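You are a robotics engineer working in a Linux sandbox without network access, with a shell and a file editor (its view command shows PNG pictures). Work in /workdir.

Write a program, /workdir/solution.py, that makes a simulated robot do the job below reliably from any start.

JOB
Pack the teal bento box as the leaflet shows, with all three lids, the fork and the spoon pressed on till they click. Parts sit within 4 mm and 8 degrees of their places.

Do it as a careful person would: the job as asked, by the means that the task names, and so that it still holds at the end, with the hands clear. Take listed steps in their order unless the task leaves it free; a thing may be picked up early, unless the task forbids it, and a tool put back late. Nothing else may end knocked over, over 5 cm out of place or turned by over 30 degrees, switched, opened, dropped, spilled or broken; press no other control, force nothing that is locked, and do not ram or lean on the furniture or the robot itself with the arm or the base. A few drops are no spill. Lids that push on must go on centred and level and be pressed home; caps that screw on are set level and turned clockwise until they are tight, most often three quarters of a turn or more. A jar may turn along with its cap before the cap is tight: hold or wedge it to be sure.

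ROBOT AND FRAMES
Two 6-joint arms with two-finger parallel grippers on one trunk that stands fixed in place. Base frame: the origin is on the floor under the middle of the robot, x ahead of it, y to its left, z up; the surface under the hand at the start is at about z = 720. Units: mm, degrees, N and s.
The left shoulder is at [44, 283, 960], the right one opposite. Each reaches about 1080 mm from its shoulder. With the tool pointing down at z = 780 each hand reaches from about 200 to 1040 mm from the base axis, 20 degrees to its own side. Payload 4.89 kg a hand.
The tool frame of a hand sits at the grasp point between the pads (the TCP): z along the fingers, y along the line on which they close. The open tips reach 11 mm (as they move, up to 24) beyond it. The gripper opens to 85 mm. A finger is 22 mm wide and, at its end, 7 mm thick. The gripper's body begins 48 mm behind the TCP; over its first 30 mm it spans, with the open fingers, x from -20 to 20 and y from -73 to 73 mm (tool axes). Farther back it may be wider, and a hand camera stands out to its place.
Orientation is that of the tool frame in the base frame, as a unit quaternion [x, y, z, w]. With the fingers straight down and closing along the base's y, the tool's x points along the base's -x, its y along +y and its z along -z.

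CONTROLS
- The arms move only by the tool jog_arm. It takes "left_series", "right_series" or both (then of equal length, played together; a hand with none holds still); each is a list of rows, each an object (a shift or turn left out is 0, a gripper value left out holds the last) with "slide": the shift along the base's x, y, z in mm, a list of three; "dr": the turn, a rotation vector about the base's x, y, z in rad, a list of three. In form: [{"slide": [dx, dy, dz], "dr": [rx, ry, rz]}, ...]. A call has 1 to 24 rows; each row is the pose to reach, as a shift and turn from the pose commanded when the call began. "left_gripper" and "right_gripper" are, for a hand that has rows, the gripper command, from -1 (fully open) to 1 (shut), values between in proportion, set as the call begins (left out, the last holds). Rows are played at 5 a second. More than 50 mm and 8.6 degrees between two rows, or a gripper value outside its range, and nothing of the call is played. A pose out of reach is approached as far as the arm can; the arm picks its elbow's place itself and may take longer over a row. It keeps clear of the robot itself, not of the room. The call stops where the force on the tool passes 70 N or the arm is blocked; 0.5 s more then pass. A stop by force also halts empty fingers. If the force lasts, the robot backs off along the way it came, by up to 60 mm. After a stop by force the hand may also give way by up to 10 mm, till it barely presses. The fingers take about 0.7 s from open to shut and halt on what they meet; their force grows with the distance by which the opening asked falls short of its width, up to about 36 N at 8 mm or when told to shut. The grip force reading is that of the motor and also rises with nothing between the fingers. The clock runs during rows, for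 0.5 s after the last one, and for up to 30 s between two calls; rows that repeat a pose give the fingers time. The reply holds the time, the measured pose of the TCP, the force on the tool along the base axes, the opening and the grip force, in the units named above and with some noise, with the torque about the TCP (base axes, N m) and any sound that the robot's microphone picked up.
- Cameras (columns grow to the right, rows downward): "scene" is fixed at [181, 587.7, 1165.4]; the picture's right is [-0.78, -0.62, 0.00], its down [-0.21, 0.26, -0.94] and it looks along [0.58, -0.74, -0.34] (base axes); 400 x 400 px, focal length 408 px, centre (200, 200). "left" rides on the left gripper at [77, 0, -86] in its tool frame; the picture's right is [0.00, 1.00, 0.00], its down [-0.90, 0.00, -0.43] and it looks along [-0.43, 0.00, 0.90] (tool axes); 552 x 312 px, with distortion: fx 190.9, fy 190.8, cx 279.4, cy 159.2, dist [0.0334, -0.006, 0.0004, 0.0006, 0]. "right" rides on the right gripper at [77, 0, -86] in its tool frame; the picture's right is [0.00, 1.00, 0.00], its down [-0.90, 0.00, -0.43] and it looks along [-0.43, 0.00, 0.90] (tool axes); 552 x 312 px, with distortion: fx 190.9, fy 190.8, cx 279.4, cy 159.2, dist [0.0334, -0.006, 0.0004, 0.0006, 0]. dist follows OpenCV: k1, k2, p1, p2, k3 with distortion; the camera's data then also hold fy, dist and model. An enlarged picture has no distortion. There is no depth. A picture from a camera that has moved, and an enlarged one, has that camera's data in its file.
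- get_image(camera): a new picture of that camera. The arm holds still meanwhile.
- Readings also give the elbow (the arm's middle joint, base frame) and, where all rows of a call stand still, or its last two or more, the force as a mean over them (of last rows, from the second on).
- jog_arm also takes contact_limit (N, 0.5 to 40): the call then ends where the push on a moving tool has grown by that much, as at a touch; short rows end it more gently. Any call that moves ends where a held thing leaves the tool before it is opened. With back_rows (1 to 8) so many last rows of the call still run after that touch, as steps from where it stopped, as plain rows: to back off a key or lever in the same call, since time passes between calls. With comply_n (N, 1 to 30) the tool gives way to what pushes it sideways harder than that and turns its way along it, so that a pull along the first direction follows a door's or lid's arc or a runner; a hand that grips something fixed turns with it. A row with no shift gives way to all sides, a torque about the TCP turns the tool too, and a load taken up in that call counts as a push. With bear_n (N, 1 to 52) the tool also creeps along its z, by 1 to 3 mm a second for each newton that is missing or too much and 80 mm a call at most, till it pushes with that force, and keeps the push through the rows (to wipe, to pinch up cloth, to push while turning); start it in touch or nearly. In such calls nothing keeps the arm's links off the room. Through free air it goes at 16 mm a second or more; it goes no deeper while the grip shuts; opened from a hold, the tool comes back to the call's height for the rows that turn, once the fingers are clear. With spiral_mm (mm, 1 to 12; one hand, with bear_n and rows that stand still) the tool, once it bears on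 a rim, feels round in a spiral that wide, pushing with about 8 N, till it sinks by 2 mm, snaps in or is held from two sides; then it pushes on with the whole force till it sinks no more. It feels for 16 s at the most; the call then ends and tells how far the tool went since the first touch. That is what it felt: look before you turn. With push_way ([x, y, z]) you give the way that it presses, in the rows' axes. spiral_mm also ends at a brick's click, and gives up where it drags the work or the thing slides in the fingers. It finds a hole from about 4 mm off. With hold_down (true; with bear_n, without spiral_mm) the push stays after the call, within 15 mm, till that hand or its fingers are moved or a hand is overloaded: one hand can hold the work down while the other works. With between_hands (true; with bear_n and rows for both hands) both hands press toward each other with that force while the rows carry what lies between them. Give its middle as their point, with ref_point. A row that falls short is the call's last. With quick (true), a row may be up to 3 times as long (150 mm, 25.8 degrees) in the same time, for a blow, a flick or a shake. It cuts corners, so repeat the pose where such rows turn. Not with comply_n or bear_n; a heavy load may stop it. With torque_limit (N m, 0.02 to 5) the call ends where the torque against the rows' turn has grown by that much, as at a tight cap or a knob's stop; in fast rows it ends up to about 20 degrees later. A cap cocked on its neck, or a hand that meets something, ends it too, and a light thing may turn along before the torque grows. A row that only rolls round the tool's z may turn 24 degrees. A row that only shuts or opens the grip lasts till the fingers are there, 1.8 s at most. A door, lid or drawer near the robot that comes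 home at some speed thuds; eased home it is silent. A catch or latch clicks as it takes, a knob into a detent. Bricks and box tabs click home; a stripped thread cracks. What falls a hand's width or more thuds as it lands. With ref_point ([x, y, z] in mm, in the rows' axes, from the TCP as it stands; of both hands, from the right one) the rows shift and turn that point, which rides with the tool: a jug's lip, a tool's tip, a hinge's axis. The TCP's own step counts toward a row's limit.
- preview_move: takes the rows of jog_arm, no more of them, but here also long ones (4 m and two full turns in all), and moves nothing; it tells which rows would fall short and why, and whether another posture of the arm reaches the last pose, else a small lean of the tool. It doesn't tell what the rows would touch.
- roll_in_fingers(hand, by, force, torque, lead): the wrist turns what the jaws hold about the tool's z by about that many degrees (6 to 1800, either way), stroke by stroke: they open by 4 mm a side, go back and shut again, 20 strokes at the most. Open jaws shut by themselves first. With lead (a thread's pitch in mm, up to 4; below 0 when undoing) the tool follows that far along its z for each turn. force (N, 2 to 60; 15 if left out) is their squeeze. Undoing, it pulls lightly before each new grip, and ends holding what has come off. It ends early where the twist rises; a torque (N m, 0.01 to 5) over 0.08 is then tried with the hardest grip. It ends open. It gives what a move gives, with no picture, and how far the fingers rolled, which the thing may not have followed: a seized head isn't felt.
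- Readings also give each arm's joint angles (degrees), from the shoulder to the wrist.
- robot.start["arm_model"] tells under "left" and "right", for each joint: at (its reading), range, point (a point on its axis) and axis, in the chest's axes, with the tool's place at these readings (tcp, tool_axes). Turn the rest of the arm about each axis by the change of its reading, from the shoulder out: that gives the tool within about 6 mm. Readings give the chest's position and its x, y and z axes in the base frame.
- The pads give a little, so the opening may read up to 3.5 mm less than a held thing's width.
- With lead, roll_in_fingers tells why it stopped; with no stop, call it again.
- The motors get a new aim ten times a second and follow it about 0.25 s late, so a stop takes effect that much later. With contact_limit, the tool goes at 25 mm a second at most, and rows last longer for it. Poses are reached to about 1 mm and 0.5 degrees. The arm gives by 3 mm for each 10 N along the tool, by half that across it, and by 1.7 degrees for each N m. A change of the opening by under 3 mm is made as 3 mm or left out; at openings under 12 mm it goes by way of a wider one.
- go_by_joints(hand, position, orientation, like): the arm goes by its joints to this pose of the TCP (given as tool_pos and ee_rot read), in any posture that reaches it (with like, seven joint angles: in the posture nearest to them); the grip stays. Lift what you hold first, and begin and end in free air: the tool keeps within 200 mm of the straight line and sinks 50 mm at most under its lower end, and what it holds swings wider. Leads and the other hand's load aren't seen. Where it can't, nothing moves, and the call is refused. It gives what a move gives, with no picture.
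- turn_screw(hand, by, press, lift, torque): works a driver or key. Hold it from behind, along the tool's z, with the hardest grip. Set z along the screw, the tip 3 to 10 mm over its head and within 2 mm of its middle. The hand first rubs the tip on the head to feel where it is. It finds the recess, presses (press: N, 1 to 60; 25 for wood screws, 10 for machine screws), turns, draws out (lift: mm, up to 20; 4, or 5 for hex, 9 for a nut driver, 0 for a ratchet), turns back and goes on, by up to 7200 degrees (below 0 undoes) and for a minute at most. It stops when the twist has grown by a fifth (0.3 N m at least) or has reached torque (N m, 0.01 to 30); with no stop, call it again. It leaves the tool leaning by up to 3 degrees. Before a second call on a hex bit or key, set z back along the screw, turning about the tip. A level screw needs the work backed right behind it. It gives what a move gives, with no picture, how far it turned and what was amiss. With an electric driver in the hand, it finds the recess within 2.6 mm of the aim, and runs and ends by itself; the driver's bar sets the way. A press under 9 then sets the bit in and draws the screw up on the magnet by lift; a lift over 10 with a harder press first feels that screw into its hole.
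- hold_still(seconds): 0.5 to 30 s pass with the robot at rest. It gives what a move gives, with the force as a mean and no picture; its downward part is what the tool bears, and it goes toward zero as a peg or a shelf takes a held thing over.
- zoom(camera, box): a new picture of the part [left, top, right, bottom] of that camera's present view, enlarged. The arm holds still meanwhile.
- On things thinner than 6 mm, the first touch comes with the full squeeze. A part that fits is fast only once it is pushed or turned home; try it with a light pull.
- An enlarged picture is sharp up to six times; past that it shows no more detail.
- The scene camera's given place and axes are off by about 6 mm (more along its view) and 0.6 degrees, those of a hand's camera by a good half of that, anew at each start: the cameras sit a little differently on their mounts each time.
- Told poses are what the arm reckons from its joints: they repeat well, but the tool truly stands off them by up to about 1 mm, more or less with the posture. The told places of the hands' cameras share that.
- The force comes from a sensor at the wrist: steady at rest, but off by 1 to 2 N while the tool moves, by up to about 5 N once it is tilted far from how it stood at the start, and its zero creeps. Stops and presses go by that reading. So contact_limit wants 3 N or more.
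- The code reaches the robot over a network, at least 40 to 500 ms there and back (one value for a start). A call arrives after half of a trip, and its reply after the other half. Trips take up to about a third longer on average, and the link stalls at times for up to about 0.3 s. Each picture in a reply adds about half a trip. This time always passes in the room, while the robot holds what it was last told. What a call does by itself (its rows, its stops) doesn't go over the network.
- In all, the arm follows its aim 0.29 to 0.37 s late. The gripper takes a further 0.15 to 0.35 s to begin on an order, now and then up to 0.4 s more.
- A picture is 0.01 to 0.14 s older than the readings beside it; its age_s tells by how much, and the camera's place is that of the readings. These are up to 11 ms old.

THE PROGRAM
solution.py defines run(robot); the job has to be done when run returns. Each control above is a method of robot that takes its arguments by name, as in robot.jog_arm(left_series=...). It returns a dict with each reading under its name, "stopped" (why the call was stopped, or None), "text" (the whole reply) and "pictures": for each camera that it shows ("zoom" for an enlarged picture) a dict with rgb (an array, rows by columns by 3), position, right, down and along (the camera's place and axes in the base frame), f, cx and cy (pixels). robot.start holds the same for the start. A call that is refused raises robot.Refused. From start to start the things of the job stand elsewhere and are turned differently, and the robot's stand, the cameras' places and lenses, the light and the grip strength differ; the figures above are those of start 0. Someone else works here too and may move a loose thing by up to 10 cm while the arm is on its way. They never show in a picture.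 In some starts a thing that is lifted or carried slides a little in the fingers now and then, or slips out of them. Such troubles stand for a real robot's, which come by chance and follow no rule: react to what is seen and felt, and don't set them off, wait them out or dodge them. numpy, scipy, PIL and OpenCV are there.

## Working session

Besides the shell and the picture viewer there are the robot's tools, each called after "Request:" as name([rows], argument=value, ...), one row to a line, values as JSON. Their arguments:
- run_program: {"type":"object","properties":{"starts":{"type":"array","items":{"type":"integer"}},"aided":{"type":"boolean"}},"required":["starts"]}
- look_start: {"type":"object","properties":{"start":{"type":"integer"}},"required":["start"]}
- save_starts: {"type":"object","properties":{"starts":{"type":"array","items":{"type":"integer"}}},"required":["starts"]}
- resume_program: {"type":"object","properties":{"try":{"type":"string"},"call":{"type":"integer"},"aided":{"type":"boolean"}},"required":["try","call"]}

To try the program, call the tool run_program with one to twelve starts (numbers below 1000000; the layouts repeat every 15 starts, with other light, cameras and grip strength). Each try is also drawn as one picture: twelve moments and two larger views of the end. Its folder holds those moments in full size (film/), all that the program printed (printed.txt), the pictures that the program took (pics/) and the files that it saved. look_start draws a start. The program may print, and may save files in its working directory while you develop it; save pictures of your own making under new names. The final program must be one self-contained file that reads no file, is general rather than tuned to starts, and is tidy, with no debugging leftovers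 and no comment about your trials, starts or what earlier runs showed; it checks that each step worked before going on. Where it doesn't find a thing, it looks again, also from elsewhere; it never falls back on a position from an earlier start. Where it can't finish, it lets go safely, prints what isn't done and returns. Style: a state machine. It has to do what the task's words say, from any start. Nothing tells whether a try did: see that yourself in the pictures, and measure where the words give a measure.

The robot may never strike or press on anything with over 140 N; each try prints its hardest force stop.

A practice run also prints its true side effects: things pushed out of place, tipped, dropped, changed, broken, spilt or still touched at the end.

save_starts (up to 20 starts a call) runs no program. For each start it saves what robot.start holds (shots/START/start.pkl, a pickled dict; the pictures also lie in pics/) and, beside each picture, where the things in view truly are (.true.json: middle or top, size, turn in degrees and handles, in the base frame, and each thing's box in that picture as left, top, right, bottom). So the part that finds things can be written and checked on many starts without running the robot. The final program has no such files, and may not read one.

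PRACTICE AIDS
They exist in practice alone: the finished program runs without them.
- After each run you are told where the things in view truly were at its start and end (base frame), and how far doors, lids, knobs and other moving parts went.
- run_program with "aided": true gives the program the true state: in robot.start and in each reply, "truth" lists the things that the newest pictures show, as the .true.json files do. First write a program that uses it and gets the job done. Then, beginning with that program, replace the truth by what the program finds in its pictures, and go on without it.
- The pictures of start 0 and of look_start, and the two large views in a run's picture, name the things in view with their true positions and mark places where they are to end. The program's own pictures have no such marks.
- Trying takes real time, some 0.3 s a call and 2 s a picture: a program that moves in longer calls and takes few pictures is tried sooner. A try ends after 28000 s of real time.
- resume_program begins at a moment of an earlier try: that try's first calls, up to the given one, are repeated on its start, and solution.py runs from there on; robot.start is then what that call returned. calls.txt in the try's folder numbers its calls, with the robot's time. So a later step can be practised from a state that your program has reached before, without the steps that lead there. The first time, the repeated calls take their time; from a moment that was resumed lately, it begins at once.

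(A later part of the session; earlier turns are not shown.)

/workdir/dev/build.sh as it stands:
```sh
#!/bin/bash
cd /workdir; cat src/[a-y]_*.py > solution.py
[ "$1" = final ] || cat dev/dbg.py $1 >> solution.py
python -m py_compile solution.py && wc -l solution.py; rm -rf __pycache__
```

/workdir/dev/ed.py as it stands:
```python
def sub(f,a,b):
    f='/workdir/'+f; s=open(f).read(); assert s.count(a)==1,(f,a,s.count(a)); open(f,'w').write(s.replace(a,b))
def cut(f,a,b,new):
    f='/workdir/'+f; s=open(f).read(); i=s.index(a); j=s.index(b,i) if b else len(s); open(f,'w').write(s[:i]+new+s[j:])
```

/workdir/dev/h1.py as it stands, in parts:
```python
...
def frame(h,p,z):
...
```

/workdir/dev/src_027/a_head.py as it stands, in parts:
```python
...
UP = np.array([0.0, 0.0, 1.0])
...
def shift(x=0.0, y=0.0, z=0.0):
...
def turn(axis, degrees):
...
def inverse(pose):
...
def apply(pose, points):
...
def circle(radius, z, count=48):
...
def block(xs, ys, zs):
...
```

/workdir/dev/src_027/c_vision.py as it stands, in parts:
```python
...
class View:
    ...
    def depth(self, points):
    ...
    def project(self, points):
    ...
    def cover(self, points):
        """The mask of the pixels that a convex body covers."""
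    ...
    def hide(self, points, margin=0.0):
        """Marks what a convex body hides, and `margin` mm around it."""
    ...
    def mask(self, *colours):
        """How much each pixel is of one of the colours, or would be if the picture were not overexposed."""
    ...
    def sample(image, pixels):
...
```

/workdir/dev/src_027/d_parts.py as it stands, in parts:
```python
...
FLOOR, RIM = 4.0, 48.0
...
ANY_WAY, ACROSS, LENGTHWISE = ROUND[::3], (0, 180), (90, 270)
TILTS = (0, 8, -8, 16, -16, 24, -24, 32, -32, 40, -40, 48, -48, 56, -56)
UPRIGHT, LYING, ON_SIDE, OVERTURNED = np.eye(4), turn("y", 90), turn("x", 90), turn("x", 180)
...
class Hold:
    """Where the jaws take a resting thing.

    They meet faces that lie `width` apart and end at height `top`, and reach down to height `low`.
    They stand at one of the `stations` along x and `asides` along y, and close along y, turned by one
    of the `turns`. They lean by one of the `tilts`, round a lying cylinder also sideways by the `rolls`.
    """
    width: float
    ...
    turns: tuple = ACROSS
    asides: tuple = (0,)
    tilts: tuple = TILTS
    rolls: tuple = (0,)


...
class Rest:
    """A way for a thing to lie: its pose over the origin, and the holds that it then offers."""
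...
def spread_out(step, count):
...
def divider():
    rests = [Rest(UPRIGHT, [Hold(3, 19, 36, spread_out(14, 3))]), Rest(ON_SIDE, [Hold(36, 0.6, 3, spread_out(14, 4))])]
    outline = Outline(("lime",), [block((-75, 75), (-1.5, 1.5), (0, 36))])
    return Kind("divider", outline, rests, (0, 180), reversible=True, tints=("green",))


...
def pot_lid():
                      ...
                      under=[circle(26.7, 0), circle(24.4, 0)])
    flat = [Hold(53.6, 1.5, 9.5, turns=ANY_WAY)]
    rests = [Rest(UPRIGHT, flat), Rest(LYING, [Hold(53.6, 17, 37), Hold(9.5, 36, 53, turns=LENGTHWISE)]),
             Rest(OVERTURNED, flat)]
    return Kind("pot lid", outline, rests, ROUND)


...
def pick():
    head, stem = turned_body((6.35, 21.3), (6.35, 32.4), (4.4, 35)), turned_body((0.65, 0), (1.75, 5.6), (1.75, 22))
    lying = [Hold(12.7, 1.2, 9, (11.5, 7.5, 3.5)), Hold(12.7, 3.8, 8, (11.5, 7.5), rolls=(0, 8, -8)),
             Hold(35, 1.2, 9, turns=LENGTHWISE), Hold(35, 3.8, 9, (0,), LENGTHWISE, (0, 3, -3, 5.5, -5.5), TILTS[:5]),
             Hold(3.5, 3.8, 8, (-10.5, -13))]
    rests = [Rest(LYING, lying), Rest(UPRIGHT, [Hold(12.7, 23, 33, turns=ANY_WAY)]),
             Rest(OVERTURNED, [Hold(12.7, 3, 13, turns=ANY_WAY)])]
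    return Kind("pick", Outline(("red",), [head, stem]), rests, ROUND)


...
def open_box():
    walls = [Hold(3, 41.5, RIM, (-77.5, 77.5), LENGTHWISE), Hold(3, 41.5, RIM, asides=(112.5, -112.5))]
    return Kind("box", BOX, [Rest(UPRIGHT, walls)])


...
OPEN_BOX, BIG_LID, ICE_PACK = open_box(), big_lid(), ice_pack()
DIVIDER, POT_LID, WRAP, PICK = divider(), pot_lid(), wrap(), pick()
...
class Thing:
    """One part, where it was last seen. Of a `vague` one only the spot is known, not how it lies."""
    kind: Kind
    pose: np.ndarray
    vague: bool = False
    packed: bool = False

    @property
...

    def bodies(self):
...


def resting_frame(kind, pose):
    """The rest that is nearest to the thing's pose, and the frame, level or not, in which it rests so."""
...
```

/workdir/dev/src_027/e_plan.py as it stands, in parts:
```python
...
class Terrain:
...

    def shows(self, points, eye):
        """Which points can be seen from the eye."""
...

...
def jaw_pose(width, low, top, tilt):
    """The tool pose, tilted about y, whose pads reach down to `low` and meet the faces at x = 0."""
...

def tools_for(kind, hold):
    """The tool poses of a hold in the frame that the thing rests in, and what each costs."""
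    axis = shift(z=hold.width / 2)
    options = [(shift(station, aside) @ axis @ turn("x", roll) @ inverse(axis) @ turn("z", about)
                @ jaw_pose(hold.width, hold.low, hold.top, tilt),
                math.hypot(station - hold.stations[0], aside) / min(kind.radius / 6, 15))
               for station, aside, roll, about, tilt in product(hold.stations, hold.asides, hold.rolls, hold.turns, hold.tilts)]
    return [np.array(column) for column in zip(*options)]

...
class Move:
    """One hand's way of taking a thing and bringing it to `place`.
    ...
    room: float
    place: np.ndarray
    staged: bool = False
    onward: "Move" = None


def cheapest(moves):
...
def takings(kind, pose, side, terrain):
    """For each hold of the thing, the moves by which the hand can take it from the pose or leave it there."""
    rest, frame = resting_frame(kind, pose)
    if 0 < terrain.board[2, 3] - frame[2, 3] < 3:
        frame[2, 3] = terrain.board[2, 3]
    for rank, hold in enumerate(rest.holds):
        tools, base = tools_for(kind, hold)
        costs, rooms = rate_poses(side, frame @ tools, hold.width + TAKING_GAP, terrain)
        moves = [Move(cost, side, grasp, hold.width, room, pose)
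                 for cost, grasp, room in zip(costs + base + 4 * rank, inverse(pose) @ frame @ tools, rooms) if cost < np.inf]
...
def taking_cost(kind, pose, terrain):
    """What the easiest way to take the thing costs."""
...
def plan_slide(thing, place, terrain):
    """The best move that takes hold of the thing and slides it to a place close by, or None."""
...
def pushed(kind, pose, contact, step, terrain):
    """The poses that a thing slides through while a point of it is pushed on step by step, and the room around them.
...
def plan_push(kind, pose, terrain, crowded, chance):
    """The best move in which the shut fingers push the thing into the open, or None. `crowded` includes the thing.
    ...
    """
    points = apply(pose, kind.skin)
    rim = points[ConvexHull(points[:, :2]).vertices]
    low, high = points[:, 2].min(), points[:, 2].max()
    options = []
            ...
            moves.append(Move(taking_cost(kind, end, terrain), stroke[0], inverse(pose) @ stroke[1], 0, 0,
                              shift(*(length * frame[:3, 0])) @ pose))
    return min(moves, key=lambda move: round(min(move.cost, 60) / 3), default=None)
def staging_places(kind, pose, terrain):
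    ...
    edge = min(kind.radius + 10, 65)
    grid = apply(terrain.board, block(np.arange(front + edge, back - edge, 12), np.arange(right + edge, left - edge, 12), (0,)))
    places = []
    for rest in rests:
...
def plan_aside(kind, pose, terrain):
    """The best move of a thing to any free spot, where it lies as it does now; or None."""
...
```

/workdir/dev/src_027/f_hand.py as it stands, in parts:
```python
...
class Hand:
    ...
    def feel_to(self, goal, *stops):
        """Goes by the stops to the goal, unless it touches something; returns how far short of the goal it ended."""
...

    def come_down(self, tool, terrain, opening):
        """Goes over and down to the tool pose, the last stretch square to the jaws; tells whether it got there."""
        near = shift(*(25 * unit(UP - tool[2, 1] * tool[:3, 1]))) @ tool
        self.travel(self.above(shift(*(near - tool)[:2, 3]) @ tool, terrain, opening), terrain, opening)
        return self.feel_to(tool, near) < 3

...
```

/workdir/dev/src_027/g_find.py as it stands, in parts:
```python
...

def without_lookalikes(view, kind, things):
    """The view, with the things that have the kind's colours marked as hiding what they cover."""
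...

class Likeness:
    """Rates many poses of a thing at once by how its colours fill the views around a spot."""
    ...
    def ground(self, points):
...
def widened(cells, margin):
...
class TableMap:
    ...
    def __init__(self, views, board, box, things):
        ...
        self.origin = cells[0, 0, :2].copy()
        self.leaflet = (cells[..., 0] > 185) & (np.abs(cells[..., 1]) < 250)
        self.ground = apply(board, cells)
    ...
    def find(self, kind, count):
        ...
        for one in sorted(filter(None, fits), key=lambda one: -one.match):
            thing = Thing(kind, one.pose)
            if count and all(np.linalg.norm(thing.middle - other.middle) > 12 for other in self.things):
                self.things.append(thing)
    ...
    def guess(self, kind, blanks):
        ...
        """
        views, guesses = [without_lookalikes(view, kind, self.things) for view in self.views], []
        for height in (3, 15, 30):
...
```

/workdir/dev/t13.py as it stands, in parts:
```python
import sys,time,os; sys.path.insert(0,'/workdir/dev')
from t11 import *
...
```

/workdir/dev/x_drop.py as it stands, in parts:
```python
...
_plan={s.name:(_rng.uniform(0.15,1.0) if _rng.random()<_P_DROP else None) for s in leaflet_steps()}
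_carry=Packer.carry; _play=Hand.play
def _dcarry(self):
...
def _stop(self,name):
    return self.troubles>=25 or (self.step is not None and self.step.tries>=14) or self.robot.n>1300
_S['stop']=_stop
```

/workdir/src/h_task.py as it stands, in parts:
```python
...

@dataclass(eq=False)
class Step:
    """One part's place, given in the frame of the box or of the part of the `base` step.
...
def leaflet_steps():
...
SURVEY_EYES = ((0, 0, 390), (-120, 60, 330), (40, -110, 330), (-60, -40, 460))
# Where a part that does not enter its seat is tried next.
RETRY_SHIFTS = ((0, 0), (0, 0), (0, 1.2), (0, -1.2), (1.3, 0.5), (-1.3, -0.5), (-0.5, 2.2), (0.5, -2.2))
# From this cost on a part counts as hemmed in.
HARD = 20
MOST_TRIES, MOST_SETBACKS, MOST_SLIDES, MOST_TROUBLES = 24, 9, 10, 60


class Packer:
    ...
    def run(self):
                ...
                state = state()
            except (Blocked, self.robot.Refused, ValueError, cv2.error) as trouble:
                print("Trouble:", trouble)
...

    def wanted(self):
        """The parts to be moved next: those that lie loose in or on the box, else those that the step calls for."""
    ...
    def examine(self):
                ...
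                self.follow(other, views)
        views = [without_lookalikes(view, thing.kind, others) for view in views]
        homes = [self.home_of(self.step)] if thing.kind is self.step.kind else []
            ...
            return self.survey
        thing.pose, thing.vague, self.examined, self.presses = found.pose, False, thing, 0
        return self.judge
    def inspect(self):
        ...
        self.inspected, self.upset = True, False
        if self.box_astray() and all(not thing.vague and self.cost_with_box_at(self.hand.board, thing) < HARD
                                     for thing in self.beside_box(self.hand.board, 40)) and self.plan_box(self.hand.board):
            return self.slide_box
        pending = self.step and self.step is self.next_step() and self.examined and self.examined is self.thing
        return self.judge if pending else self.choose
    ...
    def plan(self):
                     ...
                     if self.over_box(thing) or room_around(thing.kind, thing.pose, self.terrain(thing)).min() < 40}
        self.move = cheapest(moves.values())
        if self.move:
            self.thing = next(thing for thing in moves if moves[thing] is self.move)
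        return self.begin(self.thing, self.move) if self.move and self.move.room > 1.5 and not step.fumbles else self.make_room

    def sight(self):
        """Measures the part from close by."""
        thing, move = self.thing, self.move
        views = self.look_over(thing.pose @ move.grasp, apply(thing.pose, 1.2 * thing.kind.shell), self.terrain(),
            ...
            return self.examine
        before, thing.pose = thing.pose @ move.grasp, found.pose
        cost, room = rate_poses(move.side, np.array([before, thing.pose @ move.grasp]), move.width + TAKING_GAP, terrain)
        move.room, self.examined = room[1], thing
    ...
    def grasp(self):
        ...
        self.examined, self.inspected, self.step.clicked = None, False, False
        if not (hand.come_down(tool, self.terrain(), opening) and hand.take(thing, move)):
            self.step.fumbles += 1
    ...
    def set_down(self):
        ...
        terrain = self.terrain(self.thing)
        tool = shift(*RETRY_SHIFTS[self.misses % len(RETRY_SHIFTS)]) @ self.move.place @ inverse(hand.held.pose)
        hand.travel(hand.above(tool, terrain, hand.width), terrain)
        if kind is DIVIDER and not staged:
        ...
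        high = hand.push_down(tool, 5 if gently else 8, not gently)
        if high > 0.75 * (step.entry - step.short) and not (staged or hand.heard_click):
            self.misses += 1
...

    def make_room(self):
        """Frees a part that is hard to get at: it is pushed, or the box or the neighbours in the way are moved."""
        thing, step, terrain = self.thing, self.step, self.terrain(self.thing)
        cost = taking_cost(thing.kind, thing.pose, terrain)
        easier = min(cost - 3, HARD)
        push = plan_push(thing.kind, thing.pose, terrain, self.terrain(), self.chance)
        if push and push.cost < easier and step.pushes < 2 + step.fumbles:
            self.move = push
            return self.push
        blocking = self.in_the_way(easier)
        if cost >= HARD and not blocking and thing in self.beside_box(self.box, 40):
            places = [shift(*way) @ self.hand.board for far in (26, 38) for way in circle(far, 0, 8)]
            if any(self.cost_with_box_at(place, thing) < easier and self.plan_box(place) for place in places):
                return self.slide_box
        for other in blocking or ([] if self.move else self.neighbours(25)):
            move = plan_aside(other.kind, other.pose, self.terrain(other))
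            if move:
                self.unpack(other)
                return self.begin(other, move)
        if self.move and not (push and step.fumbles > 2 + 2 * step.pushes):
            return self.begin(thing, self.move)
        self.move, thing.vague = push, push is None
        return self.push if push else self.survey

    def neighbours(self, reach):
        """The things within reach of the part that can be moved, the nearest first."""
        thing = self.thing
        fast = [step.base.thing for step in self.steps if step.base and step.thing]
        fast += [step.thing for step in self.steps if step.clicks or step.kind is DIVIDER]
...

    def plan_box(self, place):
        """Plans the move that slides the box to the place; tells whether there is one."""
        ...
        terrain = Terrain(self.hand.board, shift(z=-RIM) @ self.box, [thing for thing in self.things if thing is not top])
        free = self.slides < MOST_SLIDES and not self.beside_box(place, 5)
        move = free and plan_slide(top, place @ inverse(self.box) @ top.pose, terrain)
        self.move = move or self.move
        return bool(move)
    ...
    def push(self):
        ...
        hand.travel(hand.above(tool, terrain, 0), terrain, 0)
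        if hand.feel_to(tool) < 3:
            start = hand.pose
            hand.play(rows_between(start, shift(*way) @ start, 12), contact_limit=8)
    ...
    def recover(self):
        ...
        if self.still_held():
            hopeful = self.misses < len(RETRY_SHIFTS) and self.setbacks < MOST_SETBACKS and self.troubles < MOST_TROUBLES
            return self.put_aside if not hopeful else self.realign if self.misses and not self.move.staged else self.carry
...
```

View /tmp/m.png

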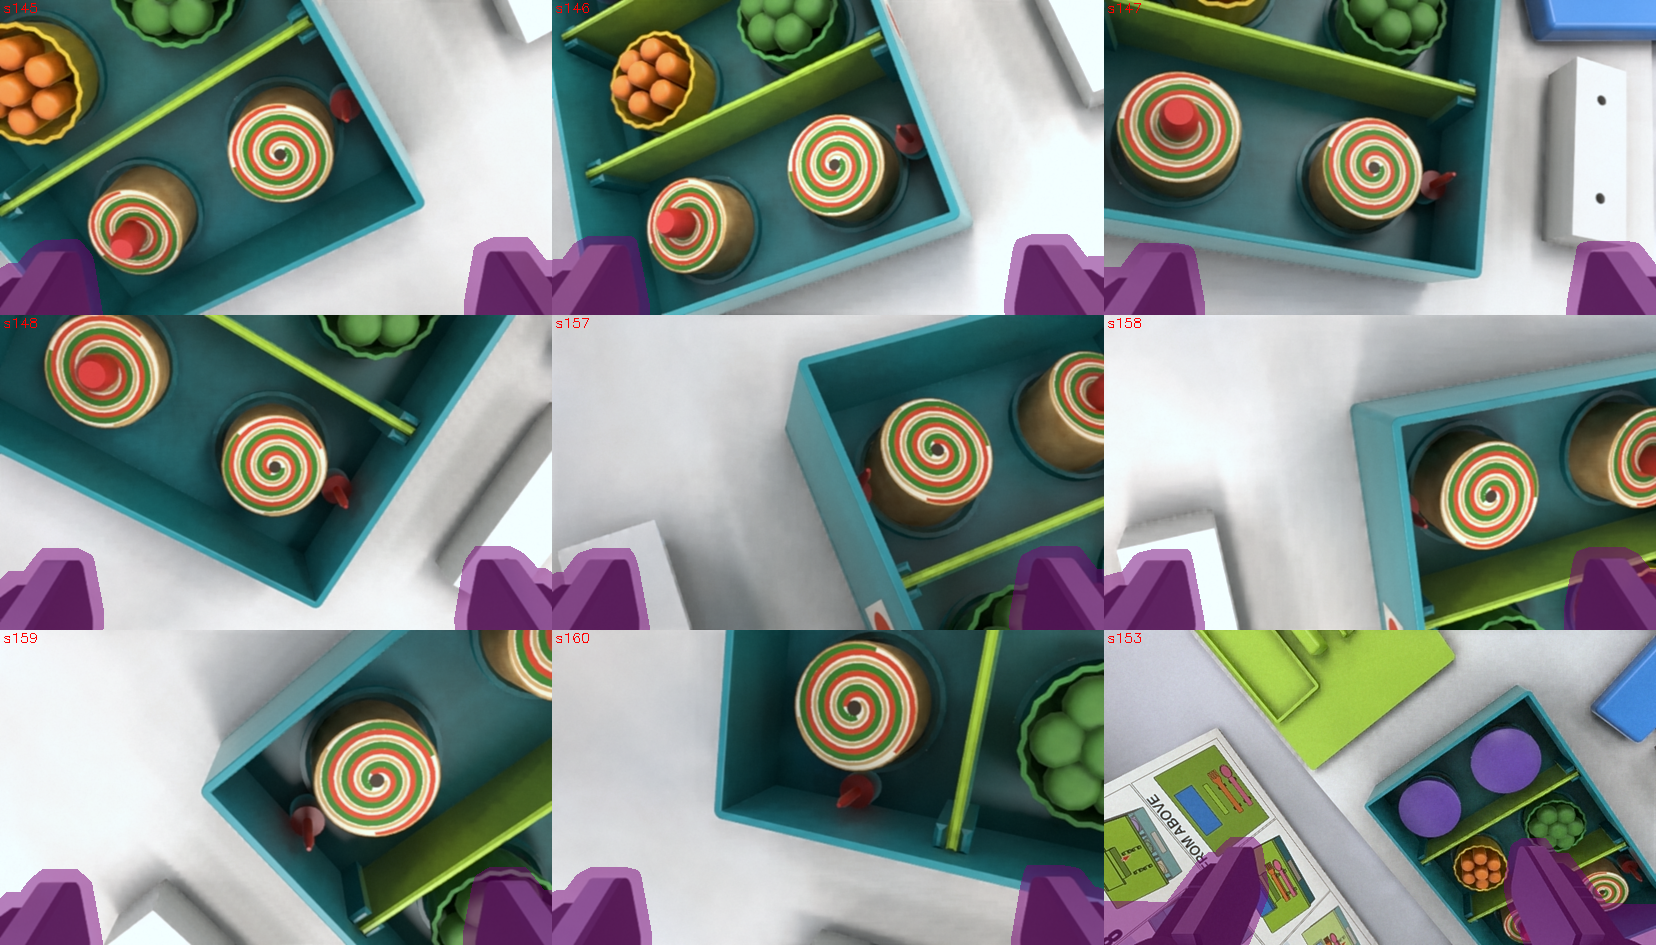

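```bash
cd /workdir && python - <<'E'
import sys; sys.path.insert(0,'/workdir/dev')
from ed import *
P='src/d_parts.py'
sub(P,"""    They stand at one of the `stations` along x and `asides` along y, and close along y, turned by one
    of the `turns`. They lean by one of the `tilts`, round a lying cylinder also sideways by the `rolls`.
""","""    They stand at one of the `stations` along x and close along y, turned by one of the `turns` and
    then shifted by one of the `offsets`. They lean by one of the `tilts`, round a lying cylinder also
    sideways by the `rolls`. For a thin edge they `sink` further, until they feel the ground.
""")
sub(P,"""    asides: tuple = (0,)
    tilts: tuple = TILTS
    rolls: tuple = (0,)
""","""    offsets: tuple = ((0, 0),)
    tilts: tuple = TILTS
    rolls: tuple = (0,)
    sink: float = 0.0
""")
sub(P,"""    rests = [Rest(UPRIGHT, [Hold(3, 19, 36, spread_out(14, 3))]), Rest(ON_SIDE, [Hold(36, 0.6, 3, spread_out(14, 4))])]
""","""    rests = [Rest(UPRIGHT, [Hold(3, 19, 36, spread_out(14, 3))]),
             Rest(ON_SIDE, [Hold(36, 2.6, 4, spread_out(14, 4), tilts=TILTS[:9], sink=7)])]
""")
sub(P,"""    flat = [Hold(53.6, 1.5, 9.5, turns=ANY_WAY)]
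    rests = [Rest(UPRIGHT, flat), Rest(LYING, [Hold(53.6, 17, 37), Hold(9.5, 36, 53, turns=LENGTHWISE)]),
             Rest(OVERTURNED, flat)]
""","""    across, by_rim = Hold(53.6, 1.5, 9.5, turns=ANY_WAY), Hold(5, 3.5, 9.5, (0,), ANY_WAY, ((0, 24.5),), TILTS[:3])
    rests = [Rest(UPRIGHT, [across]), Rest(LYING, [Hold(53.6, 17, 37), Hold(9.5, 36, 53, turns=LENGTHWISE)]),
             Rest(OVERTURNED, [across, by_rim])]
""")
sub(P,"""    lying = [Hold(12.7, 1.2, 9, (11.5, 7.5, 3.5)), Hold(12.7, 3.8, 8, (11.5, 7.5), rolls=(0, 8, -8)),
             Hold(35, 1.2, 9, turns=LENGTHWISE), Hold(35, 3.8, 9, (0,), LENGTHWISE, (0, 3, -3, 5.5, -5.5), TILTS[:5]),
             Hold(3.5, 3.8, 8, (-10.5, -13))]
    rests = [Rest(LYING, lying), Rest(UPRIGHT, [Hold(12.7, 23, 33, turns=ANY_WAY)]),
             Rest(OVERTURNED, [Hold(12.7, 3, 13, turns=ANY_WAY)])]
""","""    askew = tuple((along, 0) for along in spread_out(3.3, 2))
    lying = [Hold(12.7, 1.2, 9, (11.5, 7.5, 3.5)), Hold(12.7, 3.8, 8, (11.5, 7.5), rolls=(0, 8, -8), sink=2),
             Hold(35, 1.2, 9, turns=LENGTHWISE), Hold(35, 3.8, 9, (0,), LENGTHWISE, askew, TILTS[:5], sink=3),
             Hold(3.5, 3.8, 8, (-10.5, -13), sink=4)]
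    rests = [Rest(LYING, lying), Rest(UPRIGHT, [Hold(12.7, 23, 33, turns=ANY_WAY)]),
             Rest(OVERTURNED, [Hold(12.7, 3, 13, turns=ANY_WAY), Hold(3.5, 17, 28, (0,), ANY_WAY, askew, TILTS[:11])])]
""")
sub(P,"""    walls = [Hold(3, 41.5, RIM, (-77.5, 77.5), LENGTHWISE), Hold(3, 41.5, RIM, asides=(112.5, -112.5))]
""","""    walls = [Hold(3, 41.5, RIM, (-77.5, 77.5), LENGTHWISE), Hold(3, 41.5, RIM, offsets=((0, 112.5), (0, -112.5)))]
""")
sub(P,'''    """One part, where it was last seen. Of a `vague` one only the spot is known, not how it lies."""
    kind: Kind
    pose: np.ndarray
    vague: bool = False
    packed: bool = False
''','''    """One part, where it was last seen: from `afar` or from close by. Of a `vague` one only the spot is known."""
    kind: Kind
    pose: np.ndarray
    vague: bool = False
    packed: bool = False
    afar: bool = False
''')
P='src/e_plan.py'
sub(P,"""    options = [(shift(station, aside) @ axis @ turn("x", roll) @ inverse(axis) @ turn("z", about)
                @ jaw_pose(hold.width, hold.low, hold.top, tilt),
                math.hypot(station - hold.stations[0], aside) / min(kind.radius / 6, 15))
               for station, aside, roll, about, tilt in product(hold.stations, hold.asides, hold.rolls, hold.turns, hold.tilts)]
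""","""    options = [(shift(station) @ axis @ turn("x", roll) @ inverse(axis) @ turn("z", about) @ shift(*offset)
                @ jaw_pose(hold.width, hold.low, hold.top, tilt),
                math.hypot(station - hold.stations[0], offset[0]) / min(kind.radius / 6, 15))
               for station, roll, about, offset, tilt in product(hold.stations, hold.rolls, hold.turns, hold.offsets, hold.tilts)]
""")
sub(P,"def tools_for(kind, hold):","@cache\ndef tools_for(kind, hold):")
sub('src/d_parts.py',"@dataclass\nclass Hold:","@dataclass(frozen=True)\nclass Hold:")
sub(P,"""    place: np.ndarray
    staged: bool = False
""","""    place: np.ndarray
    sink: float = 0.0
    staged: bool = False
""")
sub(P,"[Move(cost, side, grasp, hold.width, room, pose)","[Move(cost, side, grasp, hold.width, room, pose, hold.sink)")
sub(P,"    if 0 < terrain.board[2, 3] - frame[2, 3] < 3:","    if 0 < terrain.board[2, 3] - frame[2, 3] < 4:")
sub(P,"""                              shift(*(length * frame[:3, 0])) @ pose))""","""                              shift(*(length * frame[:3, 0])) @ pose, 5 * (high - frame[2, 3] < 6)))""")
sub(P,"""    grid = apply(terrain.board, block(np.arange(front + edge, back - edge, 12), np.arange(right + edge, left - edge, 12), (0,)))
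""","""    grid = block(np.arange(front + edge, back - edge, 12), np.arange(right + edge, left - edge, 12), (0,))
    grid = apply(terrain.board, grid[np.any(np.abs(grid[:, :2]) > OPEN_BOX.points[:, :2].max(axis=0) + edge, axis=1)])
""")
P='src/f_hand.py'
sub(P,'''    def come_down(self, tool, terrain, opening):
        """Goes over and down to the tool pose, the last stretch square to the jaws; tells whether it got there."""
''','''    def come_down(self, tool, terrain, opening, sink=0.0):
        """Goes over and down to the tool pose, the last stretch square to the jaws; tells whether it got there.

        It goes on by `sink` unless it touches the ground.
        """
''')
sub(P,"        return self.feel_to(tool, near) < 3","        return self.feel_to(shift(z=-sink) @ tool, near) < 3 + sink")
P='src/g_find.py'
cut(P,"def without_lookalikes","class Likeness",'''def without_lookalikes(view, kind, things, streaked=False):
    """The view, with the things that have the kind's colours marked as hiding what they cover.

    If asked, so are those that are only `streaked` with them, save where a solid patch of the colours shows.
    """
    masked, colours = copy(view), view.mask(*kind.outline.colours)
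    masked.clear = view.clear.copy()
    for thing in things:
        pixels = view.project(apply(thing.pose, thing.kind.skin))
        alike = thing.kind is kind or view.sample(colours - 0.4, pixels) @ view.sample(view.clear, pixels) > 0
        if (alike or streaked and (kind, thing.kind) == (PICK, WRAP)) and view.depth(thing.middle) > thing.kind.radius + 20:
            before = masked.clear.copy()
            for body in thing.bodies():
                masked.hide(body, 1.5)
            if not alike:
                size = math.ceil(6 * view.focal / view.depth(thing.middle))
                patches = cv2.morphologyEx((colours > 0.5).astype(np.uint8), cv2.MORPH_OPEN, np.ones((size, size)))
                masked.clear = np.where(widened(patches, size // 2), before, masked.clear)
    return masked


''')
sub(P,"self.leaflet = (cells[..., 0] > 185) & (np.abs(cells[..., 1]) < 250)","self.leaflet = (cells[..., 0] > 160) & (np.abs(cells[..., 1]) < 270)")
sub(P,"            thing = Thing(kind, one.pose)\n","            thing = Thing(kind, one.pose, afar=True)\n")
sub(P,"[without_lookalikes(view, kind, self.things) for view in self.views]","[without_lookalikes(view, kind, self.things, True) for view in self.views]")
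P='src/h_task.py'
sub(P,"without_lookalikes(view, thing.kind, others) for view in views]","without_lookalikes(view, thing.kind, others, True) for view in views]")
E
grep -n "def cut" -A4 dev/ed.py; grep -n "without_lookalikes" dev/t11.py dev/t13.py dev/t14.py | cut -c1-60; cat dev/t11.py; sed -n 1,237p src/c_vision.py | grep -n "def sample" -A14
```

```text
3:def cut(f,a,b,new):
4-    f='/workdir/'+f; s=open(f).read(); i=s.index(a); j=s.index(b,i) if b else len(s); open(f,'w').write(s[:i]+new+s[j:])
dev/t11.py:21:        views=[without_lookalikes(v,kind,other
dev/t13.py:36:    views=[without_lookalikes(v,kind,others) f
dev/t14.py:6:    views=[without_lookalikes(v,kind,others) fo
import sys,time; sys.path.insert(0,'/workdir/dev')
from lib import *
NAMES=dict(DIVIDER='divider',PEPPER_POT='pepper',TOFU_POT='tofu',POT_LID='pot lid',CARROT_CUP='carrot',BROCCOLI_CUP='broccoli',WRAP='wrap',PICK='pick',BIG_LID='bento lid',ICE_PACK='ice',FORK='fork',SPOON='spoon')
def case(run,i,V=None):
    s=pk(run,'searches')[i]; V=V or shots(run); kind=globals()[s['kind']]
    others=[Thing(globals()[k],p) for k,p in s['others']]; raw=[V[n] for n in s['views']]
    T=[t for v in raw for t in (v.truth or []) if NAMES[s['kind']] in t['name'] and 'centre' in t]
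    T=min(T,key=lambda t:np.linalg.norm(np.array(t['centre'])-s['spot']),default=None)
    return s,kind,others,raw,T
def cases(pat):
    for d in sorted(glob.glob('/workdir/runs/'+pat)):
        run=d.split('/')[-1]; V=shots(run); seen=[]
        for i in range(len(pk(run,'searches'))):
            s,kind,others,raw,T=case(run,i,V)
            if T is None or any(k==s['kind'] and np.linalg.norm(np.array(T['centre'])-c)<3 for k,c in seen): continue
            seen.append((s['kind'],np.array(T['centre']))); yield run,i,s,kind,others,raw,T
if __name__=='__main__':
    n=0
    for pat in sys.argv[1:]:
      for run,i,s,kind,others,raw,T in cases(pat):
        views=[without_lookalikes(v,kind,others) for v in raw]; t=time.time(); n+=1
        r=search_pose(kind,s['spot'],views,Terrain(s['board'],s['box'],others),s['levels'],s['hints'])
        if r is None: print(run,i,s['kind'],'NONE',T['centre'],T['tilt']); continue
        e=np.linalg.norm(apply(r.pose,kind.middle)-T['centre']); dl=abs(lean(r.pose)-T['tilt'])
        if kind.reversible: dl=min(dl,abs(180-lean(r.pose)-T['tilt']))
        if e>3.5 or dl>8 or r.match<0.45: print(run,i,s['kind'],'err %.1f lean %.0f true %.0f m %.2f'%(e,lean(r.pose),T['tilt'],r.match),T['centre'])
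    print(n,'cases')
88:    def sample(image, pixels):
89-        grid = pixels.astype(np.float32).reshape(len(pixels), -1, 2)
90-        values = cv2.remap(image, grid[..., 0], grid[..., 1], cv2.INTER_LINEAR)
91-        return values.reshape(pixels.shape[:-1] + image.shape[2:])
92-
93-
94-def white_of(rgb):
95-    """The colour cast of a picture, from its bright and nearly grey pixels."""
96-    pixels = np.asarray(rgb, float).reshape(-1, 3)
97-    high, low = pixels.max(axis=1), pixels.min(axis=1)
98-    grey = pixels[(high - low < 0.28 * high) & (high > 100) & (high < 250)]
99-    return np.median(grey / grey.mean(axis=1, keepdims=True), axis=0) if len(grey) > 500 else np.ones(3)
100-
101-
102-# ---------------------------------------------------------------------------------------------
```

```bash
cd /workdir && sed -i 's/without_lookalikes(v,kind,others)/without_lookalikes(v,kind,others,True)/' dev/t11.py dev/t13.py dev/t14.py && python - <<'E'
import sys; sys.path.insert(0,'/workdir/dev')
from ed import *
P='src/g_find.py'
sub(P,"        alike = thing.kind is kind or","        similar = thing.kind is kind or")
sub(P,"if (alike or streaked","if (similar or streaked")
sub(P,"if not alike:","if not similar:")
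P='src/h_task.py'
sub(P,"""# Where a part that does not enter its seat is tried next.
RETRY_SHIFTS = ((0, 0), (0, 0), (0, 1.2), (0, -1.2), (1.3, 0.5), (-1.3, -0.5), (-0.5, 2.2), (0.5, -2.2))
""","""# Where a part that does not enter its seat is tried next: along the pads, and the way they close.
RETRY_SHIFTS = ((0, 0), (0, 0), (0, 1.2), (0, -1.2), (1.3, 0.5), (-1.3, -0.5), (-0.5, 2.2), (0.5, -2.2))
PICK_RETRY_SHIFTS = ((0, 0), (1.5, 0), (-1.5, 0), (0, 1.3), (0, -1.3))
""")
sub(P,"""        tool = shift(*RETRY_SHIFTS[self.misses % len(RETRY_SHIFTS)]) @ self.move.place @ inverse(hand.held.pose)
""","""        tool, shifts = self.move.place @ inverse(hand.held.pose), self.retry_shifts()
        along, across = shifts[self.misses % len(shifts)]
        tool = shift(*(along * np.cross(tool[:3, 1], UP) + across * tool[:3, 1])[:2]) @ tool
""")
sub(P,"""        if high > 0.75 * (step.entry - step.short) and not (staged or hand.heard_click):""",
"""        if high > min(0.75 * (step.entry - step.short), 4 if kind is PICK else np.inf) and not (staged or hand.heard_click):""")
sub(P,"""    def wanted(self):""","""    def retry_shifts(self):
        return PICK_RETRY_SHIFTS if self.thing.kind is PICK else RETRY_SHIFTS

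    def wanted(self):""")
sub(P,"hopeful = self.misses < len(RETRY_SHIFTS) and","hopeful = self.misses < len(self.retry_shifts()) and")
sub(P,"""            except (Blocked, self.robot.Refused, ValueError, cv2.error) as trouble:""","""            except Exception as trouble:""")
sub(P,"""        self.move = cheapest(moves.values())
        if self.move:
            self.thing = next(thing for thing in moves if moves[thing] is self.move)
        return self.begin(self.thing, self.move) if self.move and self.move.room > 1.5 and not step.fumbles else self.make_room
""","""        self.move = cheapest(moves.values())
        if self.move:
            self.thing = next(thing for thing in moves if moves[thing] is self.move)
        easy = self.move and self.move.room > 1.5 and not step.fumbles
        if self.thing.afar and not (easy and self.move.cost < HARD):
            return self.examine
        return self.begin(self.thing, self.move) if easy else self.make_room
""")
sub(P,"thing.pose, thing.vague, self.examined, self.presses = found.pose, False, thing, 0","thing.pose, thing.vague, thing.afar, self.examined, self.presses = found.pose, False, False, thing, 0")
sub(P,"""        before, thing.pose = thing.pose @ move.grasp, found.pose
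""","""        before, thing.pose, thing.afar = thing.pose @ move.grasp, found.pose, False
""")
sub(P,"hand.come_down(tool, self.terrain(), opening) and","hand.come_down(tool, self.terrain(), opening, move.sink) and")
sub(P,"""        if hand.feel_to(tool) < 3:
            start = hand.pose""","""        if hand.feel_to(shift(z=-self.move.sink) @ tool) < 3 + self.move.sink:
            start = hand.pose""")
sub(P,"""        if self.box_astray() and all(not thing.vague and self.cost_with_box_at(self.hand.board, thing) < HARD
                                     for thing in self.beside_box(self.hand.board, 40)) and self.plan_box(self.hand.board):
            return self.slide_box
""","""        home = self.hand.board
        if self.box_astray() and not any(
                thing.vague or self.cost_with_box_at(home, thing) > self.cost_with_box_at(self.box, thing) + 3
                for thing in self.beside_box(home, 45)) and self.plan_box(home):
            return self.slide_box
""")
cut(P,"    def make_room(self):","    def neighbours",'''    def make_room(self):
        """Frees a part that is hard to get at: the box or the neighbours in its way are moved, or it is pushed."""
        thing, step, terrain = self.thing, self.step, self.terrain(self.thing)
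        cost = taking_cost(thing.kind, thing.pose, terrain)
        easier = min(cost - 3, HARD)
        if thing in self.beside_box(self.box, 45):
            places = [shift(*way) @ self.hand.board for far in SLIDES for way in circle(far, 0, 8)]
            costs = [self.cost_with_box_at(place, thing) if self.clear_for_box(place) else np.inf for place in places]
            for index in np.argsort(costs + np.repeat(SLIDES, 8) / 8):
                if costs[index] < easier and self.plan_box(places[index]):
                    return self.slide_box
        blocking = self.in_the_way(easier)
        push = None if blocking else plan_push(thing.kind, thing.pose, terrain, self.terrain(), self.chance)
        if push and push.cost < easier and step.pushes < 2 + step.fumbles:
            self.move = push
            return self.push
        for other in blocking or ([] if self.move else self.neighbours(25)):
            move = plan_aside(other.kind, other.pose, self.terrain(other))
            if move:
                self.unpack(other)
                return self.begin(other, move)
        push = push or plan_push(thing.kind, thing.pose, terrain, self.terrain(), self.chance)
        if self.move and not (push and step.fumbles > 2 + 2 * step.pushes):
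            return self.begin(thing, self.move)
        self.move, thing.vague = push, push is None
        return self.push if push else self.survey

''')
sub(P,"""        free = self.slides < MOST_SLIDES and not self.beside_box(place, 5)
        move = free and plan_slide(top, place @ inverse(self.box) @ top.pose, terrain)
""","""        move = self.clear_for_box(place) and plan_slide(top, place @ inverse(self.box) @ top.pose, terrain)
""")
sub(P,'''    def plan_box(self, place):''','''    def clear_for_box(self, place):
        """Whether the box would stay on the board at the place, and meet no loose thing or fixture there."""
        x, y, _ = apply(inverse(self.hand.board), place[:3, 3])
        return self.slides < MOST_SLIDES and -50 < x < 42 and abs(y) < 90 and not self.beside_box(place, 5)

    def plan_box(self, place):''')
sub(P,"""HARD = 20
""","""HARD = 20
# How far from its place the box may be slid for a while.
SLIDES = (25, 45, 70)
""")
E
grep -n "^def circle" -A5 src/a_head.py; (timeout 570 python dev/t13.py 027_start202:0 027_start202:-1 027_start207:-1 027_start207:3 027_start212:0 027_start210:-1 027_start206:5 027_start206:4 027_start209:-2 2>&1 | cut -c1-330)
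```

```text
97:def circle(radius, z, count=48):
98-    angles = np.linspace(0, 2 * math.pi, count, endpoint=False)
99-    return np.column_stack([radius * np.cos(angles), radius * np.sin(angles), np.full(count, float(z))])
100-
101-
102-def turned_body(*profile):
  follow carrot cup [ 0.   -0.03  0.  ]
  follow pepper pot [ 0.   -0.01  0.  ]
027_start202:0 divider e1.0 lean 11/14 m0.81 0s divide c10 w3 r14.0 t32/32 | OK
  follow pepper pot [0. 0. 0.]
027_start202:-1 divider e1.5 lean 90/90 m0.92 1s survey
027_start207:-1 divider e0.7 lean 90/90 m0.94 2s survey
027_start207:3 divider e0.8 lean 90/90 m0.93 0s divide PASS c14 w36 r4.6 t8/44 | OK
  follow carrot cup [-0. -0.  0.]
  follow pepper pot [-0.   -0.01  0.  ]
  follow wrap [-1.35 -0.34  0.  ]
027_start212:0 divider e0.9 lean 90/90 m0.75 1s SLIDE [-45.   0.] c1 at [-77.   0.  65.] t0 | divide PASS c16 w36 r8.4 t0/45 | OK
027_start210:-1 pot lid e2.4 lean 180/180 m0.80 10s pot li staged(180) c7 w5 r14.0 t0/0 | pot li c8 w54 r14.0 t8/8 | OK
027_start206:5 pick e1.1 lean 180/180 m0.71 37s wrap staged(0) c5 w42 r4.3 t8/8 | pick staged(180) c18 w4 r1.5 t0/0 | wrap c5 w42 r14.0 t8/8 | OK
027_start206:4 pick e1.0 lean 180/180 m0.71 33s wrap staged(0) c8 w42 r2.6 t8/8 | pick staged(180) c14 w4 r2.7 t0/0 | wrap c5 w42 r14.0 t8/8 | OK
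027_start209:-2 pick e1.9 lean 90/88 m0.98 14s survey
```

```bash
cd /workdir && python - <<'E'
import sys; sys.path.insert(0,'/workdir/dev')
from ed import *
P='src/e_plan.py'
sub(P,"""    rest, frame = resting_frame(kind, pose)
    if 0 < terrain.board[2, 3] - frame[2, 3] < 4:
        frame[2, 3] = terrain.board[2, 3]
""","""    rest, frame = resting_frame(kind, pose)
    frame[2, 3] += terrain.sunk(frame[2, 3])
""")
sub(P,'''    def shows(self, points, eye):''','''    def sunk(self, level):
        """How far a level that must be the board's was measured too low."""
        depth = self.board[2, 3] - level
        return depth if 0 < depth < 4 else 0.0

    def shows(self, points, eye):''')
sub(P,"""    points = apply(pose, kind.skin)
    rim = points[""","""    points = apply(pose, kind.skin)
    points[:, 2] += terrain.sunk(points[:, 2].min())
    rim = points[""")
E
(timeout 570 python dev/t13.py 027_start202:-1 027_start202:1 027_start202:2 027_start202:3 027_start212:1 027_start212:2 027_start212:3 027_start207:0 027_start209:-8 027_start204:-1 2>&1 | grep -v follow | cut -c1-330)
```

```text
027_start202:-1 divider e1.5 lean 90/90 m0.92 2s push [-70.  19.] -> [-60.   4.] 9deg c8 t39 | divide PASS c16 w36 r4.9 t0/45 | OK
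027_start202:1 divider e2.0 lean 90/90 m0.82 4s carrot staged(0) c3 w48 r14.0 t13/16 | push [-70.  19.] -> [-61.  13.] 3deg c10 t39 | divide PASS c20 w36 r2.3 t24/43 | OK
027_start202:2 divider e1.4 lean 90/90 m0.99 2s push [-70.  19.] -> [-61.   8.] 6deg c12 t39 | divide PASS c20 w36 r2.2 t0/45 | OK
027_start202:3 divider e1.7 lean 90/90 m0.79 3s push [-70.  19.] -> [-62.  11.] 4deg c32 t39 | SLIDE [32. -6.] c1 at [-77.  -0.  65.] t0 | divide PASS c15 w36 r7.1 t24/42 | OK
027_start212:1 divider e0.6 lean 94/90 m0.98 0s divide PASS c19 w36 r3.5 t32/45 | OK
027_start212:2 divider e1.0 lean 90/90 m0.94 0s divide PASS c15 w36 r11.5 t24/43 | OK
027_start212:3 divider e0.7 lean 65/112 m1.00 2s push [-51.   0.] -> [-36. -12.] 10deg c6 t14 | divide PASS c14 w36 r13.3 t26/45 | OK
027_start207:0 divider e0.7 lean 83/95 m0.97 0s divide PASS c12 w36 r14.0 t9/45 | OK
027_start209:-8 carrot cup e2.0 lean 95/93 m0.69 2s carrot staged(0) c24 w48 r2.0 t37/58 | carrot c5 w48 r14.0 t0/0 | OK
027_start204:-1 pick e0.3 lean 90/88 m0.95 5s survey
```

```bash
cd /workdir && python - <<'E'
import sys; sys.path.insert(0,'/workdir/dev')
from ed import *
sub('dev/x_drop.py',"""_carry=Packer.carry;""","""if 'start' in _os.getcwd() and int(_os.getcwd().split('start')[-1])>216:
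    _plan={s.name:(_rng.uniform(0.1,0.9)**2 if _rng.random()<(0.8 if s.kind is DIVIDER else 0.45) else None) for s in leaflet_steps()}
_carry=Packer.carry;""")
sub('dev/x_drop.py',"tries>=14","tries>=16")
sub('dev/x_drop.py',"robot.n>1300","robot.n>1200")
E
timeout 400 python dev/t1.py 6 14 2>&1 | tail -n 12 | cut -c1-220; dev/build.sh dev/x_drop.py; cp -r src dev/src_028
```

```text
6 [ 897. -180.] 36s divid:R13/32/11.2 divid:L9/32/14.0 peppe:R5/0/4.7 tofu :R5/0/4.7 pot l:R9/0/2.3 pot l:L16s/32/14.0 carro:R7/8/3.4 brocc:R9/16/2.9 wrap:R6/8/6.1 wrap:R5/8/6.1 pick:R16/34/14.0 pick:R23s/1/14.0 big l:R3
14 [797.  20.] 23s divid:L3/0/14.0 divid:L3/0/14.0 peppe:L5/8/4.3 tofu :L8/16/4.2 pot l:R9/0/2.1 pot l:L8/0/2.3 carro:L5/0/4.2 brocc:L5/0/4.2 wrap:L4/0/6.6 wrap:L4/0/6.6 pick:R16/34/14.0 pick:? big l:R3/0/14.0 ice p:L5/0
2485 solution.py
```

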